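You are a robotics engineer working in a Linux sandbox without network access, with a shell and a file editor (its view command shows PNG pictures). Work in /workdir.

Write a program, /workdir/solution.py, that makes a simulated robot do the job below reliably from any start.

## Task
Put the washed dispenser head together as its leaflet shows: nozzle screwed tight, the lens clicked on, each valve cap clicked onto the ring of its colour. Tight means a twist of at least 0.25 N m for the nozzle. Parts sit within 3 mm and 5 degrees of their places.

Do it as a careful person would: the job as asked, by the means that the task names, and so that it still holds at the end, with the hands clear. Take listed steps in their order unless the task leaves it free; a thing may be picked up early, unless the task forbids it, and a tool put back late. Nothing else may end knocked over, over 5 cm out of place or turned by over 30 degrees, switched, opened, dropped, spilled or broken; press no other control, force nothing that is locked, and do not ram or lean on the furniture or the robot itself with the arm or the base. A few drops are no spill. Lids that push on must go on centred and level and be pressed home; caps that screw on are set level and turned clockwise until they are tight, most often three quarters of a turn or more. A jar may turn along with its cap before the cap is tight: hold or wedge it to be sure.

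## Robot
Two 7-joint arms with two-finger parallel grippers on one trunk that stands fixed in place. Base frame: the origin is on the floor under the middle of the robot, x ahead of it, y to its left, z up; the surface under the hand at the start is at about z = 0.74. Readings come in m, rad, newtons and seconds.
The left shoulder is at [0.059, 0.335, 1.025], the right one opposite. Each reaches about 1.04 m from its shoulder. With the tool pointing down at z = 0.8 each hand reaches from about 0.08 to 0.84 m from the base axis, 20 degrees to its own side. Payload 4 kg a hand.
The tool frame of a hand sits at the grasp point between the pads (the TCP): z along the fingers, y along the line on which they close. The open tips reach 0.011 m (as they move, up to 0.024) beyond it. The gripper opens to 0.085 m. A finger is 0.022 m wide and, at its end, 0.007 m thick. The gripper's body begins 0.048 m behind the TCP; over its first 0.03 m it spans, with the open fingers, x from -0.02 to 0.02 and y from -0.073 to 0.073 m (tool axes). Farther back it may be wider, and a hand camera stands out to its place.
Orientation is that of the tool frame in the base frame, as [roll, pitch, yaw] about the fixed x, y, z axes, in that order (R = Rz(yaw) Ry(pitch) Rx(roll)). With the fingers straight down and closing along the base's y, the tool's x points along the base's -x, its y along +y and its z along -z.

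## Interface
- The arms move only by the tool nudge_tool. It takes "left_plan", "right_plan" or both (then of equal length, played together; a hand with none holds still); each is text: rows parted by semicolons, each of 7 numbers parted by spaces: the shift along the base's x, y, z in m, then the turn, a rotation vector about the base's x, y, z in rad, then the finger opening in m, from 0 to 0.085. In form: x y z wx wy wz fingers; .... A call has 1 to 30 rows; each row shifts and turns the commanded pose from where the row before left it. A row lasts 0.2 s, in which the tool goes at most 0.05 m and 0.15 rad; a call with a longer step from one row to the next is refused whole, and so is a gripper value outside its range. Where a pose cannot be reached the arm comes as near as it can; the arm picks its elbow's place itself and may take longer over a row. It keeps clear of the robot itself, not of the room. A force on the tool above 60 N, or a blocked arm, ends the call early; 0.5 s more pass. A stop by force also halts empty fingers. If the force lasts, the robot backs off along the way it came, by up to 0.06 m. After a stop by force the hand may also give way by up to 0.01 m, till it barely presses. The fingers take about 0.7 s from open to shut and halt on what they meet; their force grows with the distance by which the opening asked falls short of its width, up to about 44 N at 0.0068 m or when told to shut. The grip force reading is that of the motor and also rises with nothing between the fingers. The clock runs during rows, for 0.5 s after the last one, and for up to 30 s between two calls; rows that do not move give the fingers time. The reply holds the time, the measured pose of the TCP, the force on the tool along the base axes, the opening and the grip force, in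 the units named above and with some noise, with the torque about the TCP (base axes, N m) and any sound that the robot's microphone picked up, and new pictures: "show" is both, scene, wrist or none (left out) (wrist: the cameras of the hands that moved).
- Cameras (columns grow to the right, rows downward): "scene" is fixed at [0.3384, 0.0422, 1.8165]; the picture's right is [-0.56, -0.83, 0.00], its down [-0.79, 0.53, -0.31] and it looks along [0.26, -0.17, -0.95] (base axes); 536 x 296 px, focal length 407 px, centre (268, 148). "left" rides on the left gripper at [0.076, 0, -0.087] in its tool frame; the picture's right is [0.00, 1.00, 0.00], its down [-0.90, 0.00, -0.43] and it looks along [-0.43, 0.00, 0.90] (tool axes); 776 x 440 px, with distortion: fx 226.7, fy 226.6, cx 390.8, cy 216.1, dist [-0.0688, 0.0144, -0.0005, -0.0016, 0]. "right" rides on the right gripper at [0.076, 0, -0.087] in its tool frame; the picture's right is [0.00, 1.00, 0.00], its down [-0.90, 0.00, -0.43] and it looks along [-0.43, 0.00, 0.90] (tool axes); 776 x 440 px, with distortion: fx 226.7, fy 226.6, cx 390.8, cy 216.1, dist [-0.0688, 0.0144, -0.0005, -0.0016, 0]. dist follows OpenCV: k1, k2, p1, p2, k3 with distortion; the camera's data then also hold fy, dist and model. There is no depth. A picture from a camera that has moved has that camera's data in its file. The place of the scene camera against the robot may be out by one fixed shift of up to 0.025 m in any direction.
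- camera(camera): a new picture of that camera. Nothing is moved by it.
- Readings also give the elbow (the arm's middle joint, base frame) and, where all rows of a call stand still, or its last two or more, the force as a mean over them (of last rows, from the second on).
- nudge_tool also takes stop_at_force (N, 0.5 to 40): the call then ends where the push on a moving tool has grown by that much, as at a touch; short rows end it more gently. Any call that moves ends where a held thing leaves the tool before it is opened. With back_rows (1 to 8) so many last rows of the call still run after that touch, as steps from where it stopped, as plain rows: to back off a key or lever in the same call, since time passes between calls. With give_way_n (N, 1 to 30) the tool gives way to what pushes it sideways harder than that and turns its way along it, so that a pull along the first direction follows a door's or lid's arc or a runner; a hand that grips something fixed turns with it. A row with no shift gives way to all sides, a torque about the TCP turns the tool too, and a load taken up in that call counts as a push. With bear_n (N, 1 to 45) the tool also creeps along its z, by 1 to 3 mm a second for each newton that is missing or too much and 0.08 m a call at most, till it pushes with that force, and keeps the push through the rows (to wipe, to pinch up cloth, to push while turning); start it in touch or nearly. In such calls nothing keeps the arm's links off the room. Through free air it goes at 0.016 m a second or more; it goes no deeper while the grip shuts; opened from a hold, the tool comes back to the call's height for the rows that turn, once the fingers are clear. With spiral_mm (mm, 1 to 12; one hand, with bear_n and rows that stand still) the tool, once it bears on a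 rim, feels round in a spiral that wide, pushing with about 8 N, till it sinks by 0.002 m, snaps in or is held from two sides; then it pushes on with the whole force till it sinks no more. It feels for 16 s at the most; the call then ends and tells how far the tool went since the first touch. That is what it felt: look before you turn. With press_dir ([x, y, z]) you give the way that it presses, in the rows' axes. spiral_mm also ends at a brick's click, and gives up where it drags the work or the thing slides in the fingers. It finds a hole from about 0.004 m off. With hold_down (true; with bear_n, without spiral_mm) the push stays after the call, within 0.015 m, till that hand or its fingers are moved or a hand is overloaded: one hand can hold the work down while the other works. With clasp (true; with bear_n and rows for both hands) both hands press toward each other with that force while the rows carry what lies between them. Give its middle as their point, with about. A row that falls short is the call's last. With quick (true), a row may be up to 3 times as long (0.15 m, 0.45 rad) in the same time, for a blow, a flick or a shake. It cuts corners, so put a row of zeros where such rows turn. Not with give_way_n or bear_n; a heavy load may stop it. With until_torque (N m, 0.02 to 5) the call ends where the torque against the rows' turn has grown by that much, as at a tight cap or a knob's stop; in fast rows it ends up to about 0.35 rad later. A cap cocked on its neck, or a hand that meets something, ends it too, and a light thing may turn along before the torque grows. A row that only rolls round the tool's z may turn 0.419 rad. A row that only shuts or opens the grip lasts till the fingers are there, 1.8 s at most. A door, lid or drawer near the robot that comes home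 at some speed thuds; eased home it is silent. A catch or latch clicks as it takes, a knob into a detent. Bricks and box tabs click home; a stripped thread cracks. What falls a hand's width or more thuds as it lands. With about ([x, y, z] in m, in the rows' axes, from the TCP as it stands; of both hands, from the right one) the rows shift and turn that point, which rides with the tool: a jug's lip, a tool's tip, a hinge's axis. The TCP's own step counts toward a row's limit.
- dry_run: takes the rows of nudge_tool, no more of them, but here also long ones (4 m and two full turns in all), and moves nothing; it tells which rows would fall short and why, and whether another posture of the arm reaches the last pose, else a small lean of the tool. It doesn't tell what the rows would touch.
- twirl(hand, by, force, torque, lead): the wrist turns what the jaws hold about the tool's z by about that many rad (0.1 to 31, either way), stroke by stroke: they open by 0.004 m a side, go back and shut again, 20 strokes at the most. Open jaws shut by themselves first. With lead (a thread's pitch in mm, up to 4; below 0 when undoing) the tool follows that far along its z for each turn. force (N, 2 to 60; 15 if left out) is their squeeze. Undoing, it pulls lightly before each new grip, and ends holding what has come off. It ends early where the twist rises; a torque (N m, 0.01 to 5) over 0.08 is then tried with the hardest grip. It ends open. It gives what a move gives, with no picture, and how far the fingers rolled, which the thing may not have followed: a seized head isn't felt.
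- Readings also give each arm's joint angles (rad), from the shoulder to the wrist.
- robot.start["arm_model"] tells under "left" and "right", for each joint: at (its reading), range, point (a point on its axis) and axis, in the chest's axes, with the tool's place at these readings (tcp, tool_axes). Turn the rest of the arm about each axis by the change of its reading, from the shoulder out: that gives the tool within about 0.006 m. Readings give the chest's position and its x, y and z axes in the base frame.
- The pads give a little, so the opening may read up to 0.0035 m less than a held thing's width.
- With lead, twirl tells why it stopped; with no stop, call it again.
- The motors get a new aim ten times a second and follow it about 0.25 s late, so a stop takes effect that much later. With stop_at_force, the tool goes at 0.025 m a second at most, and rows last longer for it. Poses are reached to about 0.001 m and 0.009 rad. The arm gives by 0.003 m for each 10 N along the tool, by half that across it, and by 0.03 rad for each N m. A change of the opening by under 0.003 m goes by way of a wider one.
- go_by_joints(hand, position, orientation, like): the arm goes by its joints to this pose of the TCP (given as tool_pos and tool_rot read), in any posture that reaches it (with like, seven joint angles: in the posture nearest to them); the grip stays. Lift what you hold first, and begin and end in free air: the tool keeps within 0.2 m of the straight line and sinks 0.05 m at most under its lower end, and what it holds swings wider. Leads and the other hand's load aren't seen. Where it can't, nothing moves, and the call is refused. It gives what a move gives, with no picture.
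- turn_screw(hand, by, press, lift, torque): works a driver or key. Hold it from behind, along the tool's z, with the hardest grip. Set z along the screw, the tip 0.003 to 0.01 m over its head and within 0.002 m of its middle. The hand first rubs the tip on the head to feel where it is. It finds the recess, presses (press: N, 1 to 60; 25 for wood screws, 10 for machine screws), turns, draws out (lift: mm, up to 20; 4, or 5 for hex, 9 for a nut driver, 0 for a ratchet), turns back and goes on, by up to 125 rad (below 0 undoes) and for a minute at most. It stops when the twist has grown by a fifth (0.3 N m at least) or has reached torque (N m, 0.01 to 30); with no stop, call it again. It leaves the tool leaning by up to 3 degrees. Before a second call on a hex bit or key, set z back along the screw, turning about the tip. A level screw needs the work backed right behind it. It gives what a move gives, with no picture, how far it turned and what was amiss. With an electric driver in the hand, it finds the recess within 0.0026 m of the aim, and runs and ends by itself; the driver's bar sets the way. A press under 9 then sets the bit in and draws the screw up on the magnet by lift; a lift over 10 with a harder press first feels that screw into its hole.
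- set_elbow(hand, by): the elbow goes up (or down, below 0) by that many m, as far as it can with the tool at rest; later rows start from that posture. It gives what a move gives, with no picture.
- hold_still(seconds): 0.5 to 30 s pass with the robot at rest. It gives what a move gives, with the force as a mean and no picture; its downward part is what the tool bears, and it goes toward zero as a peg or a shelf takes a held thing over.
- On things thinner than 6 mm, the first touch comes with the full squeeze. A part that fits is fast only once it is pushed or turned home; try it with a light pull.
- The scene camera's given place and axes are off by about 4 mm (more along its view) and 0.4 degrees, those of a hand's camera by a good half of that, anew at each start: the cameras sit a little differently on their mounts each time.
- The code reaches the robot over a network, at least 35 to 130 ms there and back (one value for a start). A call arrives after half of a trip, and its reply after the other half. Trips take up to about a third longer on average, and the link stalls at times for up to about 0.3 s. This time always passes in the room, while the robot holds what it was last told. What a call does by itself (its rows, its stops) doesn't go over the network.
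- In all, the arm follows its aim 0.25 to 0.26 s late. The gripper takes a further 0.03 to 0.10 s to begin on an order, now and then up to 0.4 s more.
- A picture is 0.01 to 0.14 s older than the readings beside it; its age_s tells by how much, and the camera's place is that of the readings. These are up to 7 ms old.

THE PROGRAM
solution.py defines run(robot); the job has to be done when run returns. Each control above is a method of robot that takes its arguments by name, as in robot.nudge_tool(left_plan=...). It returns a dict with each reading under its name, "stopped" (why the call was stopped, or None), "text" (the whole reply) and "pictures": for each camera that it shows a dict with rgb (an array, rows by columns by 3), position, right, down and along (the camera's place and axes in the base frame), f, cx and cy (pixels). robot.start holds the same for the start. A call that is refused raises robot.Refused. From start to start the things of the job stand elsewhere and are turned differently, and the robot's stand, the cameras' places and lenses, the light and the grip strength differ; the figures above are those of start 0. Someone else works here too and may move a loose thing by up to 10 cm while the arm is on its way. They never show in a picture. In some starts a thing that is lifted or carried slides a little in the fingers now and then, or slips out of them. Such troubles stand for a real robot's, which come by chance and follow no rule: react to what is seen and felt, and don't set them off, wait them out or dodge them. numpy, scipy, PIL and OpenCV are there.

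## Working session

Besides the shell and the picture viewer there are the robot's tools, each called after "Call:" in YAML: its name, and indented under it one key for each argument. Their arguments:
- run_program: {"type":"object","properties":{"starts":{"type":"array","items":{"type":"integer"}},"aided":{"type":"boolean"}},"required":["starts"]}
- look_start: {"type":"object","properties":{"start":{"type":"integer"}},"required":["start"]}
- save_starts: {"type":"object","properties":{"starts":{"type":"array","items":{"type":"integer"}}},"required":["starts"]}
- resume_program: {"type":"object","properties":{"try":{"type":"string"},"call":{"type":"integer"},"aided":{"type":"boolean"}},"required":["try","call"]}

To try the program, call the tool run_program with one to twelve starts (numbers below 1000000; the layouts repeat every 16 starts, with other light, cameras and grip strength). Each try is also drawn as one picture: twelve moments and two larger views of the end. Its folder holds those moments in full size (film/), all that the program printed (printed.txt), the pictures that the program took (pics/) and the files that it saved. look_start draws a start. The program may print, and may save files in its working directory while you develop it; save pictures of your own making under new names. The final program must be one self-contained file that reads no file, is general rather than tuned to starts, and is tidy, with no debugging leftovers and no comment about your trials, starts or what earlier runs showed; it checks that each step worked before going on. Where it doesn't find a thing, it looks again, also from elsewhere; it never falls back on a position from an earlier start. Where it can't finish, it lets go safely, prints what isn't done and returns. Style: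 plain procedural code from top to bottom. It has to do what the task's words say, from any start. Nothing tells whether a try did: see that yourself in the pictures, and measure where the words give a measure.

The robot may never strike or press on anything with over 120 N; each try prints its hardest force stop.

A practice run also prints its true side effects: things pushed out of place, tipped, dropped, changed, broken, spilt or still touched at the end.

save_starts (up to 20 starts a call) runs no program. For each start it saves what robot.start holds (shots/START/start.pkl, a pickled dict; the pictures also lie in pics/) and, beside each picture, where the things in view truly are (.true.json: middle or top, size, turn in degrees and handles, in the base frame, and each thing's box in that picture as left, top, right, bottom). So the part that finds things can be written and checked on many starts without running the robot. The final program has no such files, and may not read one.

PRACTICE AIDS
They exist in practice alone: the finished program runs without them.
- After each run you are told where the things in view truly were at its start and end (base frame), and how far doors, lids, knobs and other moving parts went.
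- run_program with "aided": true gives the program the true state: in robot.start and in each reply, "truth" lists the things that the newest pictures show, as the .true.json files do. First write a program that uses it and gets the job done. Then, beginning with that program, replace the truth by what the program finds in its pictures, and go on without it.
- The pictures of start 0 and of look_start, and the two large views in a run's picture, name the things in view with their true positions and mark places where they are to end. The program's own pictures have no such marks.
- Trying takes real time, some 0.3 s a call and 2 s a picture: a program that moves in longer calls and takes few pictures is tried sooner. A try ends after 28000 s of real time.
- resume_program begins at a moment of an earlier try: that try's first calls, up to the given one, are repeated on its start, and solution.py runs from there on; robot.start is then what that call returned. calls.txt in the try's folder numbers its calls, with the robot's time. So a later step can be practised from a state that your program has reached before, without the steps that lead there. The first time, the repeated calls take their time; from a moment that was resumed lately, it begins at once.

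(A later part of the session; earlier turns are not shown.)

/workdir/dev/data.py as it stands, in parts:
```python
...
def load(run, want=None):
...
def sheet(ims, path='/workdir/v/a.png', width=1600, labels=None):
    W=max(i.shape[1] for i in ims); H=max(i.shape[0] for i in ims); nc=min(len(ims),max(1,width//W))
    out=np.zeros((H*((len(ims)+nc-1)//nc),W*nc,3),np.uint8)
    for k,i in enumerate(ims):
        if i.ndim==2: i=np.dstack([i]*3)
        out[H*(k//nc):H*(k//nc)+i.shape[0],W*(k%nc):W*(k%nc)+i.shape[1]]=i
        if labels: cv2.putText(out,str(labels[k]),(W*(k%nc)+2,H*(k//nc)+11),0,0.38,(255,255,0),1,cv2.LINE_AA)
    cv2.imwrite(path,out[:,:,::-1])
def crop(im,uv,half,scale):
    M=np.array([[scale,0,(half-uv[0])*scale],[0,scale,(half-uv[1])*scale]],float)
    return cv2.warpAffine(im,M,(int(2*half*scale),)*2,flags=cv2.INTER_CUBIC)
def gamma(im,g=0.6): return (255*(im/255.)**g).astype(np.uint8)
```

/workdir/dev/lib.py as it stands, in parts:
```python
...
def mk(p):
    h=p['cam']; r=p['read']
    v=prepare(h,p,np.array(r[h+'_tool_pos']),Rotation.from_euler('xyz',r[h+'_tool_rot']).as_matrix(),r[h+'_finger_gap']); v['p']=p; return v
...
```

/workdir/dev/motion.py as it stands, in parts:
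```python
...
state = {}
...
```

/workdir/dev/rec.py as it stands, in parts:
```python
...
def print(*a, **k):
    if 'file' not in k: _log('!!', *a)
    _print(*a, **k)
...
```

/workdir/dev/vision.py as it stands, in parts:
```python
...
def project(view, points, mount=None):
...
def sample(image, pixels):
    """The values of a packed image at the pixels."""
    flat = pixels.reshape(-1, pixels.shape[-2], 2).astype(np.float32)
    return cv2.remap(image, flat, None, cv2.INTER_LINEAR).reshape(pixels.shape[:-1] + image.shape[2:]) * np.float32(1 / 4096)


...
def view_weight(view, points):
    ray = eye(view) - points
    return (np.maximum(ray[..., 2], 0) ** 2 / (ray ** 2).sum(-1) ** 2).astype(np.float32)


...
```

View /workdir/v/a.png

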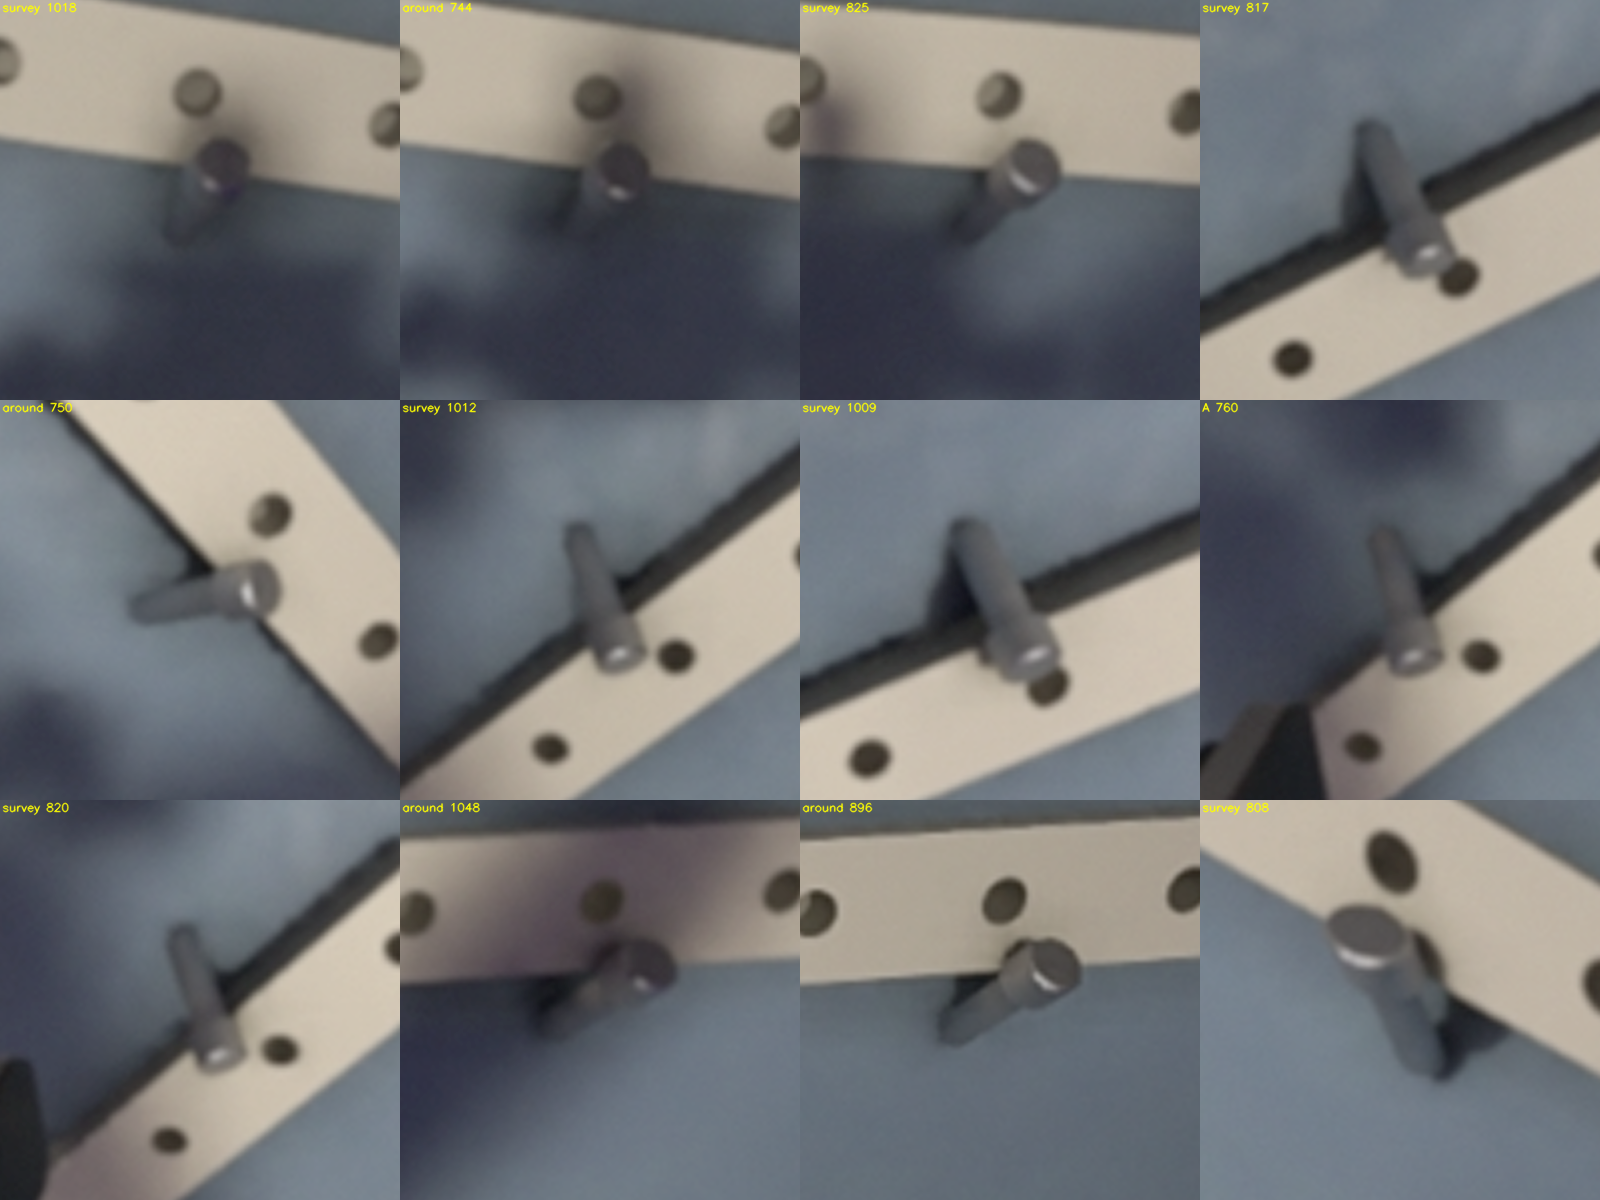

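```bash
cd /workdir/dev; awk '$1+0>715 && $1+0<1030' ../runs/016_start75/log.txt | grep -v 'dry ' | cut -c1-260 | head -120
```

```text
 717.9   c351 nudge l 1 {'show': 'wrist'} [520.6 224.3 788.3] [ 0.3 -0.3 -0.2] 26.7 [-0.2  0.9 -0.7  1.7  0.7  0.8  1.4] 
 718.6 ## seen piston/(522.2 223.6 764 t0 d0 s0.57 T3.9)
 718.6   c352 nudge l 1  [522.7 224.1 789.9] [ 1.   0.6 -0.2] 26.7 [-0.2  0.9 -0.7  1.7  0.7  0.8  1.4] 
 719.6   c353 nudge l 1  [522.7 224.1 789.9] [-0.3  0.3 -0.3] 16.3 [-0.2  0.9 -0.7  1.7  0.7  0.8  1.4] 
 720.8 ## held [ 0.85  0.   25.72] [ 0. -0. -1.] 16.30
 720.8   c354 nudge l 2 {'stop_at_force': 12.0} [523.2 224.6 798.4] [ 0.7  0.5 -0.6] 16.3 [-0.2  0.8 -0.7  1.7  0.7  0.9  1.4] 
 721.7   c355 nudge l 15  [543.6 120.2 924.6] [-0.5  0.1  0. ] 16.3 [ 0.1  0.7 -0.5  1.4  0.3  1.2  0.2] 
 725.3   c356 nudge l 1 {'show': 'wrist'} [544.1 119.5 923.8] [-0.5 -0.2 -0.3] 16.3 [ 0.1  0.7 -0.5  1.4  0.3  1.2  0.2] 
 726.1 ## slid? 0.67 0.67 0.00 [-0.22  0.01  0.33]
 726.1   c357 nudge l 2 {'stop_at_force': 4.0} [543.1 120.1 879.6] [ 0.   0.2 -0.8] 16.3 [ 0.1  0.7 -0.5  1.4  0.4  1.1  0.2] 
 728.6   c358 nudge l 1  [543.6 119.3 877.7] [-0.4  0.5 -0.7] 16.3 [ 0.1  0.7 -0.5  1.4  0.4  1.1  0.2] 
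 729.4   c359 nudge l 1 {'stop_at_force': 5.0} [544.2 119.4 875.4] [ 0.2  0.8 -0.8] 16.3 [ 0.1  0.7 -0.5  1.4  0.4  1.   0.2] 
 730.2   c360 nudge l 1 {'stop_at_force': 5.0} [544.1 119.3 872.7] [-0.6 -0.4 -0.6] 16.3 [ 0.1  0.7 -0.5  1.5  0.4  1.   0.2] 
 731.0   c361 nudge l 1 {'stop_at_force': 5.0} [543.5 118.6 869.7] [-0.7  1.1 -0.7] 16.3 [ 0.1  0.7 -0.5  1.5  0.4  1.   0.2] 
 731.7   c362 nudge l 1 {'stop_at_force': 5.0} [543.3 118.5 865.9] [-0.3  0.  -0.3] 16.3 [ 0.1  0.7 -0.5  1.5  0.4  1.   0.2] 
 732.5   c363 nudge l 1 {'stop_at_force': 5.0} [542.9 119.5 862.1] [-0.5 -0.5  0. ] 16.3 [ 0.1  0.7 -0.5  1.5  0.4  1.   0.2] 
 733.3 ## centred [-0.59  0.26 39.2 ]
 733.3   c364 nudge l 14 {'stop_at_force': 3.0} [543.4 119.2 834.3] [-0.7  0.1 -1.3] 16.3 [ 0.1  0.8 -0.4  1.5  0.4  1.   0.2] 
 736.7 ## down 3.00 [-0.09 -0.04 11.4 ] -0.43 [-0.7  0.1 -1.3]
 736.7   c365 nudge l 1  [543.5 119.1 834.5] [0.2 0.2 0.1] 26.8 [ 0.1  0.8 -0.4  1.5  0.4  1.   0.2] 
 737.6   c366 nudge l 2  [544.8 119.1 886.1] [ 0.9 -0.3 -0.2] 26.8 [ 0.1  0.7 -0.5  1.4  0.3  1.1  0.2] 
 738.6   c367 nudge l 1  [543.9 118.4 886.9] [-0.1  0.2  0.1] 26.8 [ 0.1  0.7 -0.5  1.4  0.3  1.1  0.2] 
 739.4   c368 nudge l 1  [544.  118.4 886.9] [-0.9  1.   0.1] 0.0 [ 0.1  0.7 -0.5  1.4  0.3  1.1  0.2] 
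 740.6   c369 nudge l 13 {'stop_at_force': 3.0} [542.7 118.4 844.6] [-0.1  0.7  0.4] 0.0 [ 0.2  0.8 -0.4  1.5  0.4  1.   0.2] stopped in row 12 (left hand): TOUCH
 744.4 ## felt piston 3.00 -0.40 False
 744.4 ## plan left 8.30 piston/(777.0 200.8 748 t85 d-178 s0.29 T1.7) [ 0.77  0.2   0.76  3.18 -0.93] [0.44 0.17 0.77 3.49 0.55] False
 744.4   c370 nudge l 12  [701.2 198.1 920.5] [ 0.2  0.6 -0.3] 0.0 [ 0.1  1.  -0.2  0.7  0.2  1.5 -0.3] 
 748.1   c371 nudge l 1 {'show': 'wrist'} [701.1 198.3 920.8] [0.2 0.3 1. ] 0.0 [ 0.1  1.  -0.2  0.7  0.2  1.5 -0.3] 
 748.9 ## seen piston/(777.4 202.7 748 t85 d-178 s0.49 T1.7)
 748.9   c372 nudge l 7  [876.  197.6 887.4] [-10.5  -3.8  11.5] 86.6 [ 0.2  1.1 -0.1  0.6  0.2  1.  -0.3] 
 751.9   c373 nudge l 1  [876.2 201.6 886.4] [-18.3  -5.8  21.3] 86.0 [ 0.1  1.1 -0.1  0.6  0.2  1.  -0.3] 
 752.7 !! piston: the hand could not reach its aim
 752.7 ## plan left 7.10 piston/(777.4 202.8 748 t85 d-178 s0.49 T1.7) [ 0.77  0.2   0.76  3.18 -0.93] [0.44 0.17 0.77 3.49 0.55] False
 752.7   c375 nudge l 5  [773.2 216.  870.9] [ 0.8 -0.3 -0.7] 20.5 [ 0.7  0.9  0.6  1.7  0.3 -0.2 -0.8] 
 755.7   c376 nudge l 1  [770.6 203.  892.6] [-0.3  0.4  0.7] 20.5 [ 0.7  0.8  0.6  1.7  0.3 -0.2 -0.8] 
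 756.5   c377 nudge l 1  [773.7 203.1 857. ] [-0.5  0.6 -0.2] 20.5 [ 0.7  0.9  0.6  1.7  0.2 -0.3 -0.8] 
 757.4   c378 nudge l 1 {'show': 'wrist'} [773.6 203.3 856.7] [-0.7 -0.2  0.2] 20.5 [ 0.7  0.9  0.6  1.7  0.2 -0.3 -0.8] 
 758.1 ## seen piston/(781.3 198.0 748 t85 d-178 s0.08 T1.7)
 758.1 !! piston: it is not where it was seen
 758.1   c379 nudge l 30  [723.1 233.6 927.4] [-1.2  0.4  0.2] 84.6 [ 0.3  1.   0.7  0.6  2.6 -1.6 -0.4] 
 765.6   c380 nudge l 1 {'show': 'wrist'} [723.1 233.6 927.4] [-0.3  0.4  0.1] 84.6 [ 0.3  1.   0.7  0.6  2.6 -1.6 -0.4] 
 766.4   c381 nudge l 11  [734.3 354.7 928.5] [ 0.7 -0.1 -0.5] 84.6 [ 0.2  1.1  0.8  0.6  2.4 -1.6 -0.9] 
 769.6   c382 nudge l 1 {'show': 'wrist'} [734.8 353.4 928.8] [ 0.3 -0.3  0. ] 84.6 [ 0.2  1.1  0.8  0.6  2.4 -1.6 -0.9] 
 770.3   c383 nudge l 9  [723.6 194.7 930.5] [-0.1 -0.9  0. ] 84.6 [ 0.4  1.1  0.8  0.5  2.4 -1.7 -1.2] 
 773.2   c384 nudge l 1 {'show': 'wrist'} [723.8 195.2 930.8] [-0.4 -0.8  0.6] 84.6 [ 0.4  1.1  0.8  0.5  2.4 -1.7 -1.2] 
 774.0   c385 nudge l 3  [730.3 271.2 931. ] [-0.1 -0.5  0.9] 84.6 [ 0.3  1.1  0.8  0.6  2.4 -1.6 -1. ] 
 775.3   c386 nudge l 1 {'show': 'wrist'} [730.4 271.3 931.1] [ 0.  -0.5  0.6] 84.6 [ 0.3  1.1  0.8  0.6  2.4 -1.6 -1. ] 
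 776.1 ## found []
 776.1 ## plan left 20.20 piston/(548.2 307.9 748 t85 d-9 s0.29 T1.4) [0.55 0.31 0.77 2.98 0.  ] [0.42 0.16 0.77 0.17 0.  ] False
 776.1   c387 nudge l 18  [474.6 318.8 875.2] [0.1 0.2 0.2] 84.6 [ 0.8  0.8  1.3  1.9  2.3 -1.2 -2.1] 
 786.4   c388 nudge l 1 {'show': 'wrist'} [474.9 318.7 875.1] [ 1.2 -1.2  0.4] 84.6 [ 0.8  0.8  1.3  1.9  2.3 -1.2 -2.1] 
 787.2 ## seen piston/(547.0 306.7 748 t85 d-9 s0.29 T1.4)
 787.2 !! piston: it is not where it was seen
 787.2   c389 nudge l 21  [495.6 338.8 930.4] [-0.5  0.2 -0.1] 84.6 [ 0.5  0.5  0.7  1.7  2.8 -1.1 -0. ] 
 792.1   c390 nudge l 1 {'show': 'wrist'} [495.7 338.7 930.3] [ 0.  -0.1 -1. ] 84.6 [ 0.5  0.5  0.7  1.7  2.8 -1.1 -0.1] 
 792.9   c391 nudge l 5  [590.  430.8 929. ] [0.8 0.5 0.3] 84.6 [ 0.2  0.7  0.7  1.4  2.7 -1.3 -0.1] 
 794.6   c392 nudge l 1 {'show': 'wrist'} [589.9 430.1 929.3] [-0.1 -0.1 -0.2] 84.6 [ 0.2  0.7  0.7  1.4  2.7 -1.3 -0.1] 
 795.4   c393 nudge l 7  [601.  248.5 930.5] [0.2 0.7 0.5] 84.6 [ 0.5  0.7  0.7  1.3  2.7 -1.3 -0.1] 
 797.5   c394 nudge l 1 {'show': 'wrist'} [601.  248.7 930.5] [-0.2 -0.5  0. ] 84.6 [ 0.5  0.7  0.7  1.3  2.7 -1.3 -0.1] 
 798.2   c395 nudge l 6  [668.6 343.4 932. ] [0.6 0.1 0.4] 84.6 [ 0.3  0.9  0.7  1.   2.6 -1.4 -0.1] 
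 800.1   c396 nudge l 1 {'show': 'wrist'} [668.6 342.7 931.9] [ 0.1  0.6 -0.6] 84.6 [ 0.3  0.9  0.7  1.   2.6 -1.4 -0.1] 
 800.9 ## found ['piston/(516.6 163.1 748 t85 d179 s0.37 T2.1)', 'piston/(549.0 310.1 748 t85 d-17 s0.38 T1.1)']
 800.9 ## plan left 224.30 piston/(516.6 163.1 748 t85 d179 s0.37 T2.1) [ 0.52  0.17  0.77  1.55 -0.6 ] [ 0.42  0.19  0.77  1.57 -0.6 ] False
 800.9   c397 nudge l 12  [517.7 237.6 918.9] [-0.2  0.1  0.1] 84.6 [ 0.8  0.7  1.   1.7  2.5 -1.2 -1.2] 
 809.0   c398 nudge l 1 {'show': 'wrist'} [517.7 237.6 918.9] [-0.2  0.4 -0.4] 84.6 [ 0.8  0.7  1.   1.7  2.5 -1.2 -1.2] 
 809.8 ## seen piston/(515.5 162.4 748 t85 d179 s0.41 T2.1)
 809.8   c399 nudge l 15  [569.4 162.7 924.8] [-1.   1.3  0.3] 84.6 [ 0.9  0.9  1.3  1.4  2.2 -1.5 -2.8] 
 813.5   c400 nudge l 1 {'show': 'wrist'} [569.3 162.8 925.1] [ 0.4 -0.1 -1. ] 84.6 [ 0.9  0.9  1.3  1.4  2.2 -1.5 -2.8] 
 814.4   c401 nudge l 27  [460.1 161.2 925.4] [ 1.  -0.1  0.3] 84.6 [ 0.9  0.5  0.7  1.8  2.8 -1.  -0.1] 
 820.6   c402 nudge l 1 {'show': 'wrist'} [460.3 161.  925.4] [-0.5 -0.6  0.7] 84.6 [ 0.9  0.5  0.7  1.8  2.8 -1.  -0.1] 
 821.3 ## lying piston/(518.2 162.2 748 t85 d-179 s0.33 T2.1) [np.float64(-0.12352220564582056), np.float64(-0.03989145668264556)]
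 821.3 ## plan left 224.40 piston/(518.2 162.2 748 t85 d-179 s0.33 T2.1) [ 0.52  0.17  0.77  1.59 -0.6 ] [ 0.42  0.17  0.77  1.57 -0.6 ] False
 821.3   c404 nudge l 14  [516.8 169.4 925.4] [-0.4  0.  -0.3] 58.1 [ 0.5  0.6  0.8  1.8  2.1 -1.3 -0.8] 
 826.9   c405 nudge l 2  [519.7 170.2 855.4] [-0.8  0.1  0. ] 58.1 [ 0.4  0.8  0.7  1.8  2.  -1.2 -0.7] 
 827.8   c406 nudge l 1 {'show': 'wrist'} [519.5 169.9 855.8] [-0.2  0.9  0.1] 58.1 [ 0.4  0.8  0.7  1.8  2.  -1.2 -0.7] 
 828.6 ## seen piston/(516.6 162.0 748 t85 d-179 s0.43 T2.1)
 828.6   c407 nudge l 1  [516.2 169.8 855.1] [-0.7 -0.1 -0.4] 58.1 [ 0.4  0.8  0.7  1.8  2.  -1.2 -0.7] 
 829.6   c408 nudge l 3 {'stop_at_force': 5.0} [515.5 169.5 804.3] [-1.4  1.9 -2.1] 57.8 [ 0.4  0.8  0.7  1.8  1.9 -1.2 -0.6] stopped in row 2 (left hand): TOUCH
 832.5 !! piston: the fingers met something on the way down
 832.5   c409 nudge l 16  [471.8 164.3 931.3] [-1.  -0.8 -0.1] 84.9 [ 0.8  0.5  0.6  1.7  2.8 -1.1 -0.1] 
 836.4   c410 nudge l 1 {'show': 'wrist'} [472.6 164.5 931.3] [-0.1 -0.9 -0.2] 84.9 [ 0.8  0.5  0.6  1.7  2.8 -1.1 -0.1] 
 837.1   c411 nudge l 5  [570.1 262.1 931.1] [ 0.1 -0.1  0.4] 84.9 [ 0.5  0.6  0.7  1.5  2.7 -1.2 -0.1] 
 838.8   c412 nudge l 1 {'show': 'wrist'} [569.7 262.  931. ] [0.3 0.3 0. ] 84.9 [ 0.5  0.6  0.7  1.5  2.7 -1.2 -0.1] 
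 839.6   c413 nudge l 7  [570.4  79.9 928. ] [-0.3  0.  -0.9] 84.9 [ 0.8  0.7  0.6  1.2  2.7 -1.3 -0.2] 
 841.7   c414 nudge l 1 {'show': 'wrist'} [570.3  80.3 928.4] [-0.7  0.   0.1] 84.9 [ 0.8  0.7  0.6  1.2  2.7 -1.3 -0.2] 
 842.5   c415 nudge l 5  [642.4 176.2 931.8] [-0.6 -0.6 -0.8] 84.9 [ 0.5  0.8  0.6  1.1  2.7 -1.4 -0.2] 
 844.2   c416 nudge l 1 {'show': 'wrist'} [642.1 176.3 932. ] [-0.4  0.3  0.3] 84.9 [ 0.5  0.8  0.6  1.1  2.7 -1.4 -0.2] 
 845.0 ## found ['cap/blu(431.8 75.0 756 t0 d0 s0.64 T5.6)', 'piston/(385.8 202.2 764 t0 d0 s0.25 T1.5)']
 845.0 ## plan left 1.70 piston/(385.8 202.2 764 t0 d0 s0.25 T1.5) [0.39 0.2  0.79 0.35 0.  ] [0.62 0.12 0.83 0.7  0.  ] True
 845.0   c417 nudge l 7  [460.  228.7 907.7] [-0.4  0.9  0. ] 84.9 [ 0.8  0.5  0.8  1.9  2.7 -1.  -0.2] 
 851.2   c418 nudge l 1 {'show': 'wrist'} [459.8 228.5 906.5] [-0.3  0.   0.3] 84.9 [ 0.8  0.5  0.7  1.9  2.7 -1.  -0.2] 
 851.9 ## seen piston/(388.1 204.5 764 t0 d0 s0.14 T1.5)
 851.9 !! piston: it is not where it was seen
 851.9   c419 nudge l 4  [385.5 202.4 933.7] [-0.2  0.1  0.9] 84.9 [ 0.9  0.3  0.7  2.   2.9 -0.9 -0.1] 
 853.4   c420 nudge l 1 {'show': 'wrist'} [385.9 202.7 933.4] [-0.2  0.5 -0.1] 84.9 [ 0.9  0.3  0.7  2.   2.9 -0.9 -0.1] 
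 854.2   c421 nudge l 5  [437.2 307.8 929.4] [-0.9  1.1 -0.5] 84.9 [ 0.7  0.4  0.8  1.9  2.8 -1.  -0. ] 
 856.0   c422 nudge l 1 {'show': 'wrist'} [437.1 307.8 929.3] [-0.4  0.5 -0.4] 84.9 [ 0.7  0.4  0.8  1.9  2.8 -1.  -0. ] 
 856.7   c423 nudge l 7  [438.4 114.  929.4] [-0.8  0.3  1.1] 84.9 [ 1.   0.5  0.6  1.7  2.8 -1.  -0.1] 
 858.8   c424 nudge l 1 {'show': 'wrist'} [438.1 114.6 929.1] [ 0.1 -0.1 -0.7] 84.9 [ 1.   0.5  0.6  1.7  2.8 -1.  -0.1] 
 859.6   c425 nudge l 5  [513.6 213.7 930.9] [-0.2  0.8  0.2] 84.9 [ 0.7  0.5  0.7  1.6  2.8 -1.1 -0.1] 
 861.3   c426 nudge l 1 {'show': 'wrist'} [513.2 213.8 930.8] [ 0.3  0.3 -0.1] 84.9 [ 0.7  0.5  0.7  1.6  2.8 -1.1 -0.1] 
 862.1 ## found ['cap/blu(431.2 74.5 756 t0 d0 s0.74 T6.6)', 'piston/(499.5 145.6 748 t85 d92 s0.31 T1.4)']
 862.1 ## plan left 195.90 piston/(499.5 145.6 748 t85 d92 s0.31 T1.4) [0.5  0.15 0.77 0.04 0.3 ] [0.42 0.16 0.77 1.57 0.3 ] False
 862.1   c427 nudge l 4  [577.1 148.5 923.8] [ 0.4  0.6 -0.7] 84.9 [ 0.7  0.7  0.6  1.3  2.7 -1.2 -0.1] 
 867.7   c428 nudge l 1 {'show': 'wrist'} [576.8 148.1 924.2] [0.1 0.1 0.7] 84.9 [ 0.7  0.7  0.6  1.3  2.7 -1.2 -0.1] 
 868.5 ## seen piston/(498.8 145.6 748 t85 d92 s0.22 T1.4)
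 868.5 !! piston: it is not where it was seen
 868.5   c429 nudge l 5  [453.6 142.9 930.6] [ 0.3 -0.1 -0.7] 84.9 [ 0.9  0.5  0.7  1.7  2.8 -1.  -0.1] 
 870.3   c430 nudge l 1 {'show': 'wrist'} [453.8 142.7 930.5] [0.8 0.2 0. ] 84.9 [ 0.9  0.5  0.7  1.7  2.8 -1.  -0.1] 
 871.0   c431 nudge l 5  [555.7 243.5 929.5] [ 0.1  0.7 -0.3] 84.9 [ 0.6  0.6  0.7  1.5  2.7 -1.2 -0.1] 
 873.5   c432 nudge l 1 {'show': 'wrist'} [556.6 244.2 929.5] [ 0.6 -0.1 -0.3] 84.9 [ 0.6  0.6  0.7  1.5  2.7 -1.2 -0.1] 
 875.1   c433 nudge l 7  [552.5  60.3 932.6] [ 0.2  0.4 -0.3] 84.9 [ 0.8  0.7  0.6  1.3  2.7 -1.3 -0.1] 
 877.2   c434 nudge l 1 {'show': 'wrist'} [552.6  60.8 933. ] [-0.2 -0.1  0.2] 84.9 [ 0.8  0.7  0.6  1.3  2.7 -1.3 -0.1] 
 878.0   c435 nudge l 5  [626.3 155.3 929.3] [-0.1  0.4 -0.6] 84.9 [ 0.6  0.8  0.6  1.1  2.7 -1.4 -0.1] 
 879.7   c436 nudge l 1 {'show': 'wrist'} [626.3 155.6 929.4] [-1.  -0.1  0. ] 84.9 [ 0.6  0.8  0.6  1.1  2.7 -1.4 -0.1] 
 880.5 ## found ['cap/blu(430.9 74.5 756 t0 d0 s0.68 T5.6)', 'piston/(642.7 164.0 748 t85 d-4 s0.30 T1.4)']
 880.5 ## plan left 157.70 piston/(642.7 164.0 748 t85 d-4 s0.30 T1.4) [ 0.64  0.17  0.77  1.49 -0.3 ] [ 0.42  0.16  0.77  4.19 -0.3 ] False
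 880.5   c437 nudge l 12  [647.8 238.6 917.7] [0.1 0.2 0.1] 84.9 [ 0.6  0.9  0.9  1.1  2.4 -1.4 -1.2] 
 887.3   c438 nudge l 1 {'show': 'wrist'} [647.8 238.6 917.7] [-0.5  0.   0.8] 84.9 [ 0.6  0.9  0.9  1.1  2.4 -1.4 -1.2] 
 888.1 ## seen piston/(644.8 161.4 748 t85 d-4 s0.37 T1.4)
```

```bash
cd /workdir/dev; awk '$1+0>708 && $1+0<830' ../runs/016_start19/log.txt | grep -v 'dry ' | cut -c1-420 | head -70
```

```text
 708.8   c306 nudge r 13 {'stop_at_force': 3.0} [593.8 -55.4 832.9] [-0.2 -0.2  0.9] 0.1 [ 0.4  0.9 -0.2  1.2  0.2  1.1  0.3] stopped in row 11 (right hand): TOUCH
 712.1 ## felt sleeve 3.00 -0.13 False
 712.1 ## plan left 5.90 sleeve/(762.0 168.9 760 t0 d0 s0.55 T4.2) [ 0.76  0.17  0.78  2.62 -0.15] [ 0.59  0.02  0.82  2.44 -0.15] True
 712.1   c307 nudge r 8  [ 448.1  -56.3 1001. ] [ 0.2 -0.7  0.2] 0.1 [ 0.5  0.4 -0.2  1.5  0.1  1.3  0.2] 
 715.5   c308 go_by r 1  [ 320.2 -520.  1020.5] [ 0.1 -0.6  0.8] 0.1 [-1.5  0.2 -1.   1.9  0.1  1.2  2. ] 
 721.5   c309 nudge l 13  [696.5 205.6 888.1] [ 0.1 -0.1 -0.2] 0.1 [ 0.1  1.  -0.2  0.8  0.2  1.4  0.2] 
 724.8   c310 nudge l 1 {'show': 'wrist'} [696.3 205.3 888. ] [-1.  -0.3 -0.7] 0.1 [ 0.1  1.  -0.2  0.8  0.2  1.4  0.2] 
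 725.6 ## seen sleeve/(761.8 168.7 760 t0 d0 s0.82 T4.2)
 725.6 ## plan left 4.40 sleeve/(761.9 168.7 760 t0 d0 s0.82 T4.2) [ 0.76  0.17  0.78  2.62 -0.15] [ 0.59  0.02  0.82  2.44 -0.15] True
 725.6   c312 nudge l 3  [760.  169.6 890.2] [-1.1 -0.4 -0.6] 30.1 [ 0.1  1.1 -0.3  0.7  0.2  1.3  0.2] 
 728.3   c313 nudge l 1  [762.  172.2 857. ] [0.  0.4 2.2] 30.1 [ 0.1  1.1 -0.3  0.7  0.2  1.2  0.2] 
 729.2   c314 nudge l 1 {'show': 'wrist'} [760.9 172.4 854.2] [ 0.  -0.4  0. ] 30.1 [ 0.1  1.1 -0.3  0.7  0.2  1.2  0.2] 
 730.1 ## seen sleeve/(761.7 169.0 760 t0 d0 s0.33 T4.2)
 730.1   c315 nudge l 1  [759.2 169.5 853.9] [-0.1  0.7 -0.7] 30.1 [ 0.1  1.1 -0.2  0.7  0.2  1.2  0.2] 
 731.1   c316 nudge l 2 {'stop_at_force': 5.0} [757.7 170.7 781.4] [ 0.7  0.4 -0.3] 30.1 [ 0.1  1.1 -0.2  0.8  0.2  1.   0.2] 
 734.6   c317 nudge l 1 {'show': 'wrist'} [757.7 170.6 781.6] [ 0.  -0.2 -1.1] 30.1 [ 0.1  1.1 -0.2  0.8  0.2  1.   0.2] 
 735.5 ## seen sleeve/(762.1 168.8 760 t0 d0 s0.63 T4.2)
 735.5   c318 nudge l 1  [759.9 168.9 780. ] [ 0.  -0.4  0. ] 30.1 [ 0.1  1.2 -0.2  0.8  0.2  1.1  0.2] 
 736.7   c319 nudge l 1  [760.1 168.9 780.9] [-0.5 -0.1  0.3] 19.9 [ 0.1  1.2 -0.2  0.8  0.2  1.1  0.2] 
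 737.9 ## held [-1.25  0.   20.75] [ 0.15  0.   -0.99] 19.90
 737.9   c320 nudge l 2 {'stop_at_force': 12.0} [759.3 168.9 789.1] [-0.9  0.6  0. ] 19.9 [ 0.1  1.1 -0.2  0.8  0.2  1.1  0.2] 
 739.0   c321 nudge l 11  [592.5  18.7 924.8] [-0.2  1.1 -0.1] 19.9 [ 0.4  0.7 -0.3  1.2  0.2  1.1  0. ] 
 741.8   c322 nudge l 1 {'show': 'wrist'} [592.3  18.5 924. ] [ 0.  -0.2 -0.1] 19.9 [ 0.4  0.7 -0.3  1.2  0.2  1.1  0. ] 
 742.7 ## slid? 0.43 0.43 -0.40 [-2.82 -0.07  3.13]
 742.7   c323 nudge l 2 {'stop_at_force': 4.0} [595.2  19.2 856.3] [-0.5 -0.5 -0.3] 19.9 [ 0.4  0.8 -0.3  1.3  0.2  0.9  0. ] 
 746.2   c324 nudge l 1  [592.1  18.  854.9] [-0.6 -0.3 -1.3] 19.9 [ 0.4  0.8 -0.3  1.3  0.2  0.9  0. ] 
 747.0   c325 nudge l 1 {'stop_at_force': 5.0} [592.   19.4 851.6] [-0.4 -0.3 -1.1] 19.9 [ 0.4  0.8 -0.3  1.3  0.2  0.9  0. ] 
 747.9   c326 nudge l 1 {'stop_at_force': 5.0} [591.1  19.3 848.2] [-0.3  0.1 -0.6] 19.9 [ 0.4  0.8 -0.3  1.3  0.2  0.9  0. ] 
 748.8   c327 nudge l 1 {'stop_at_force': 5.0} [591.2  19.3 846.4] [ 0.5 -0.4 -0.5] 19.9 [ 0.4  0.8 -0.3  1.3  0.2  0.9  0. ] 
 749.6   c328 nudge l 1 {'stop_at_force': 5.0} [590.9  20.2 843.1] [ 0.5  0.3 -0.2] 19.9 [ 0.4  0.8 -0.3  1.3  0.2  0.9  0. ] 
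 750.5   c329 nudge l 1 {'stop_at_force': 5.0} [590.6  21.3 841.2] [-0.2 -0.1  0.3] 19.9 [ 0.4  0.8 -0.3  1.3  0.2  0.9  0. ] 
 751.4 ## centred [-1.75  1.55 31.31]
 751.4   c330 nudge l 10 {'stop_at_force': 3.0} [591.   21.2 835.9] [0.9 0.5 0.1] 19.9 [ 0.4  0.8 -0.3  1.3  0.2  0.9  0. ] stopped in row 5 (left hand): TOUCH
 753.1   c331 nudge l 7 {'stop_at_force': 6.0} [591.5  21.  835.5] [ 0.2 -1.3 -0.1] 19.9 [ 0.4  0.8 -0.3  1.3  0.2  0.9  0. ] stopped in row 4 (left hand): TOUCH
 754.6 ## down 6.00 [-0.85  1.25 25.61] 13.52 [ 0.2 -1.3 -0.1]
 754.6   c332 nudge l 3 {'bear_n': 8, 'spiral_mm': 4, 'press_dir': [0, 0, -1]} [601.2  28.8 835.8] [0.2 0.8 7.5] 19.6 [ 0.3  0.8 -0.3  1.3  0.2  0.9  0. ] the left tool went since the first touch: [0.0102, 0.0085, 0.0003]
 764.3 ## spiral raw None
 764.3   c333 nudge l 3 {'give_way_n': 2} [601.2  28.7 835.8] [-0.3  1.3  7.3] 19.6 [ 0.3  0.8 -0.3  1.3  0.2  0.9  0. ] 
 765.5 ## spiral [ 8.97  8.77 25.92]
 765.5   c334 nudge l 3 {'bear_n': 8, 'spiral_mm': 4, 'press_dir': [0, 0, -1]} [601.2  28.3 835.8] [-4.2  0.1  9.7] 19.6 [ 0.3  0.9 -0.3  1.3  0.2  0.9  0.1] the left tool went since the first touch: [0.0, -0.0004, 0.0]
 782.4 ## spiral raw None
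 782.4   c335 nudge l 3 {'give_way_n': 2} [601.3  28.4 835.8] [-3.3 -0.1  8.8] 19.6 [ 0.3  0.9 -0.3  1.3  0.2  0.9  0.1] 
 783.7 ## spiral [ 8.78  8.32 25.92]
 783.7 !! sleeve: it does not go into its seat
 783.7   c336 nudge l 3  [601.7  28.4 835.8] [-1.3  0.5  9.1] 19.6 [ 0.3  0.9 -0.3  1.3  0.2  0.9  0.1] 
 784.9   c337 nudge l 8  [419.3  41.4 890.6] [ 1.  -0.4 -0.5] 19.6 [ 0.5  0.5 -0.3  1.8  0.2  0.7 -0.2] 
 787.3   c338 nudge l 16 {'stop_at_force': 3.0} [418.8  42.5 781. ] [ 0.3  1.2 -0.1] 19.6 [ 0.5  0.7 -0.2  2.   0.3  0.4 -0.3] stopped in row 10 (left hand): TOUCH
 793.4   c339 nudge l 1  [418.6  43.6 781. ] [1.1 0.3 0.2] 29.5 [ 0.5  0.7 -0.2  2.   0.3  0.4 -0.3] 
 794.4   c340 nudge l 3  [417.9  45.7 893.2] [ 0.4 -0.3  0.8] 29.5 [ 0.4  0.5 -0.3  1.9  0.2  0.7 -0.2] 
 795.8 ## plan left 3.20 sleeve/(420.1 41.4 760 t0 d0 s0.00 T5.0) [0.42 0.04 0.78 2.44 0.  ] [0.59 0.02 0.82 2.44 0.  ] True
 795.8   c341 nudge l 3  [362.3  89.8 878.3] [-0.3 -0.5  0.8] 29.5 [ 0.4  0.4 -0.3  2.   0.2  0.8 -0.2] 
 797.8   c342 nudge l 1 {'show': 'wrist'} [362.1  89.5 877.8] [-0.6 -0.3 -0.5] 29.5 [ 0.4  0.4 -0.3  2.   0.2  0.8 -0.2] 
 798.8 ## seen sleeve/(418.7 43.0 760 t0 d0 s0.71 T5.0)
 798.8 ## plan left 3.20 sleeve/(418.7 43.0 760 t0 d0 s0.70 T5.0) [0.42 0.04 0.78 2.44 0.  ] [0.59 0.02 0.82 2.44 0.  ] True
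 798.8   c344 nudge l 3  [420.3  40.8 889.9] [ 0.  -0.4 -0.8] 29.5 [ 0.5  0.6 -0.3  1.7  0.2  1.  -0.1] 
 801.0   c345 nudge l 1  [419.6  43.3 858.1] [0.6 0.1 0.1] 29.5 [ 0.5  0.6 -0.3  1.7  0.2  0.8 -0.2] 
 801.9   c346 nudge l 1 {'show': 'wrist'} [419.2  43.5 858.3] [ 0.  -0.4  0.1] 29.5 [ 0.5  0.6 -0.3  1.7  0.2  0.8 -0.2] 
 802.7 ## seen sleeve/(418.5 43.2 760 t0 d0 s0.61 T5.0)
 802.7   c347 nudge l 1  [418.2  42.4 857.3] [ 0.  -0.4  0.4] 29.5 [ 0.5  0.6 -0.3  1.7  0.2  0.8 -0.2] 
 803.7   c348 nudge l 2 {'stop_at_force': 5.0} [417.1  41.2 780.4] [-0.3  0.5  0.6] 29.5 [ 0.5  0.7 -0.2  1.8  0.3  0.6 -0.2] 
 807.4   c349 nudge l 1 {'show': 'wrist'} [417.3  41.1 780.9] [ 1.4 -0.3 -0.2] 29.5 [ 0.5  0.7 -0.2  1.8  0.3  0.6 -0.2] 
 808.2 ## seen sleeve/(418.3 43.0 760 t0 d0 s0.53 T5.0)
 808.2   c350 nudge l 1  [418.6  44.4 780.6] [-1.3 -0.8  0.1] 29.5 [ 0.5  0.7 -0.2  1.8  0.3  0.7 -0.2] 
 809.2   c351 nudge l 1  [418.5  44.5 780.5] [0.4 0.8 1. ] 19.4 [ 0.5  0.7 -0.2  1.8  0.3  0.7 -0.2] 
 810.3 ## held [ 0.96  0.   20.32] [-0.  0. -1.] 19.40
 810.3   c352 nudge l 2 {'stop_at_force': 12.0} [419.2  44.8 789.9] [ 0.1 -0.3 -0.6] 19.4 [ 0.5  0.7 -0.2  1.8  0.2  0.7 -0.2] 
 811.3   c353 nudge l 8  [590.4  17.1 923.6] [ 0.1 -0.5 -0.5] 19.4 [ 0.4  0.9 -0.3  1.   0.2  1.4  0.1] 
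 813.5   c354 nudge l 1 {'show': 'wrist'} [589.9  16.9 924. ] [ 0.5  0.1 -1.8] 19.4 [ 0.4  0.9 -0.2  1.   0.2  1.4  0.1] 
 814.4 ## slid? 0.61 0.63 -0.00 [-1.52 -0.05  2.11]
 814.4   c355 nudge l 2 {'stop_at_force': 4.0} [591.9  17.  857.1] [-0.6 -0.8 -0.1] 19.4 [ 0.4  0.9 -0.2  1.1  0.2  1.2  0. ] 
```

```bash
cd /workdir/dev; awk '$1+0>885 && $1+0<1060' ../runs/016_start75/log.txt | grep '##\|!!' | grep -v 'dry ' | cut -c1-260 ; cat > t43.py <<'E'
from lib import *
run=sys.argv[1]; t0,t1=map(float,sys.argv[2:4]); P=np.array(list(map(float,sys.argv[4:7])))
ps=load(run,lambda q:t0<q['read'].get('t',0)<t1)
state.update({k:ps[-1]['state'][k] for k in('head','table','mount')})
V=[mk(p) for p in ps if p['cam']!='scene']
W=sorted(V,key=lambda v:-view_weight(v,P)*sample(v['clear'],project(v,P[None,None]))[0,0])[:12]
sheet([gamma(crop(v['p']['rgb'],project(v,P[None])[0],50,4),0.8) for v in W],labels=['%s %.0f'%(v['p']['tag'],v['p']['read']['t']) for v in W])
print(min(W[0]['p']['truth'],key=lambda t:np.linalg.norm(t['centre']-P)))
E
OMP_NUM_THREADS=1 python t43.py 016_start75 770 985 0.549 0.31 0.747
```

```text
 888.1 ## seen piston/(644.8 161.4 748 t85 d-4 s0.37 T1.4)
 898.8 ## lying piston/(644.4 162.1 748 t85 d-1 s0.27 T1.4) [np.float64(-0.10709055894942816), np.float64(-0.07074111916925657)]
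 898.8 ## plan left 267.10 piston/(644.4 162.1 748 t85 d-1 s0.27 T1.4) [ 0.64  0.17  0.77  1.55 -0.3 ] [ 0.42  0.16  0.77  3.67 -0.3 ] False
 906.8 ## seen piston/(647.4 162.5 748 t85 d-1 s0.35 T1.4)
 912.1 !! piston: the fingers met something on the way down
 928.4 ## found ['piston/(502.2 162.5 764 t180 d0 s0.30 T1.3)']
 928.4 ## plan left 3.00 piston/(502.2 162.5 764 t180 d0 s0.30 T1.3) [0.49 0.16 0.78 0.35 0.55] [ 0.4  -0.15  0.76  0.52 -1.02] False
 936.1 ## seen piston/(500.1 162.3 764 t180 d0 s0.19 T1.3)
 936.1 !! piston: it is not where it was seen
 946.8 ## found ['cap/blu(431.7 74.3 756 t0 d0 s0.64 T5.5)', 'piston/(365.0 190.7 764 t0 d0 s0.25 T1.4)']
 946.8 ## plan left 1.80 piston/(365.0 190.7 764 t0 d0 s0.25 T1.4) [0.37 0.19 0.79 0.35 0.  ] [0.62 0.12 0.83 0.7  0.  ] True
 952.6 ## seen piston/(367.8 192.1 764 t0 d0 s0.11 T1.4)
 952.6 !! piston: it is not where it was seen
 963.1 ## found ['cap/blu(431.2 74.5 756 t0 d0 s0.68 T6.1)', 'piston/(499.3 145.3 748 t85 d92 s0.33 T0.7)']
 963.1 ## plan left 20.40 piston/(549.0 310.1 748 t85 d-17 s0.38 T1.1) [0.55 0.31 0.77 2.84 0.  ] [0.42 0.16 0.77 0.17 0.  ] False
 972.8 ## seen piston/(547.9 310.6 748 t85 d-17 s0.54 T1.1)
 983.6 ## lying piston/(548.8 310.5 748 t85 d-18 s0.49 T1.1) [np.float64(-0.090676997189143), np.float64(-0.11207547079915496)]
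 983.6 ## plan left 19.60 piston/(548.8 310.5 748 t85 d-18 s0.49 T1.1) [0.55 0.31 0.77 2.82 0.  ] [0.42 0.16 0.77 0.17 0.  ] False
 988.2 ## seen piston/(549.7 310.1 748 t85 d-18 s0.55 T1.1)
 994.1 ## seen piston/(549.4 310.7 748 t85 d-17 s0.49 T1.1)
 996.3 ## held [ 0.49  0.   17.28] [ 1.    0.   -0.08] 10.90
1012.8 ## plan left 6.90 piston/(420.9 161.1 748 t85 d-170 s0.00 T5.0) [0.42 0.16 0.77 0.17 0.35] [ 0.37  0.02  0.76  1.22 -1.13] False
1016.0 ## seen piston/(420.7 161.1 748 t85 d-170 s0.58 T5.0)
1029.6 ## lying piston/(421.2 161.0 748 t85 d-170 s0.48 T5.0) [np.float64(0.10774878077913252), np.float64(-0.07838542446647898)]
1029.6 ## plan left 6.80 piston/(421.2 161.0 748 t85 d-170 s0.48 T5.0) [0.42 0.16 0.77 0.17 0.35] [ 0.37  0.02  0.76  1.22 -1.13] False
1034.7 ## seen piston/(421.0 161.0 748 t85 d-170 s0.56 T5.0)
1040.6 ## seen piston/(420.8 160.8 748 t85 d-170 s0.57 T5.0)
1042.9 ## held [ 8.02  0.   18.55] [ 0.9  -0.   -0.43] 10.90
1057.9 ## plan left 1.80 piston/(361.8 0.5 764 t0 d0 s0.00 T5.0) [0.36 0.   0.79 0.87 0.  ] [0.62 0.12 0.83 0.87 0.  ] True
{'name': 'valve piston', 'centre': [0.549, 0.31, 0.747], 'size': [0.017, 0.017, 0.048], 'yaw': 76.0, 'tilt': 85, 'foot_top_z': [0.734, 0.761]}
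```

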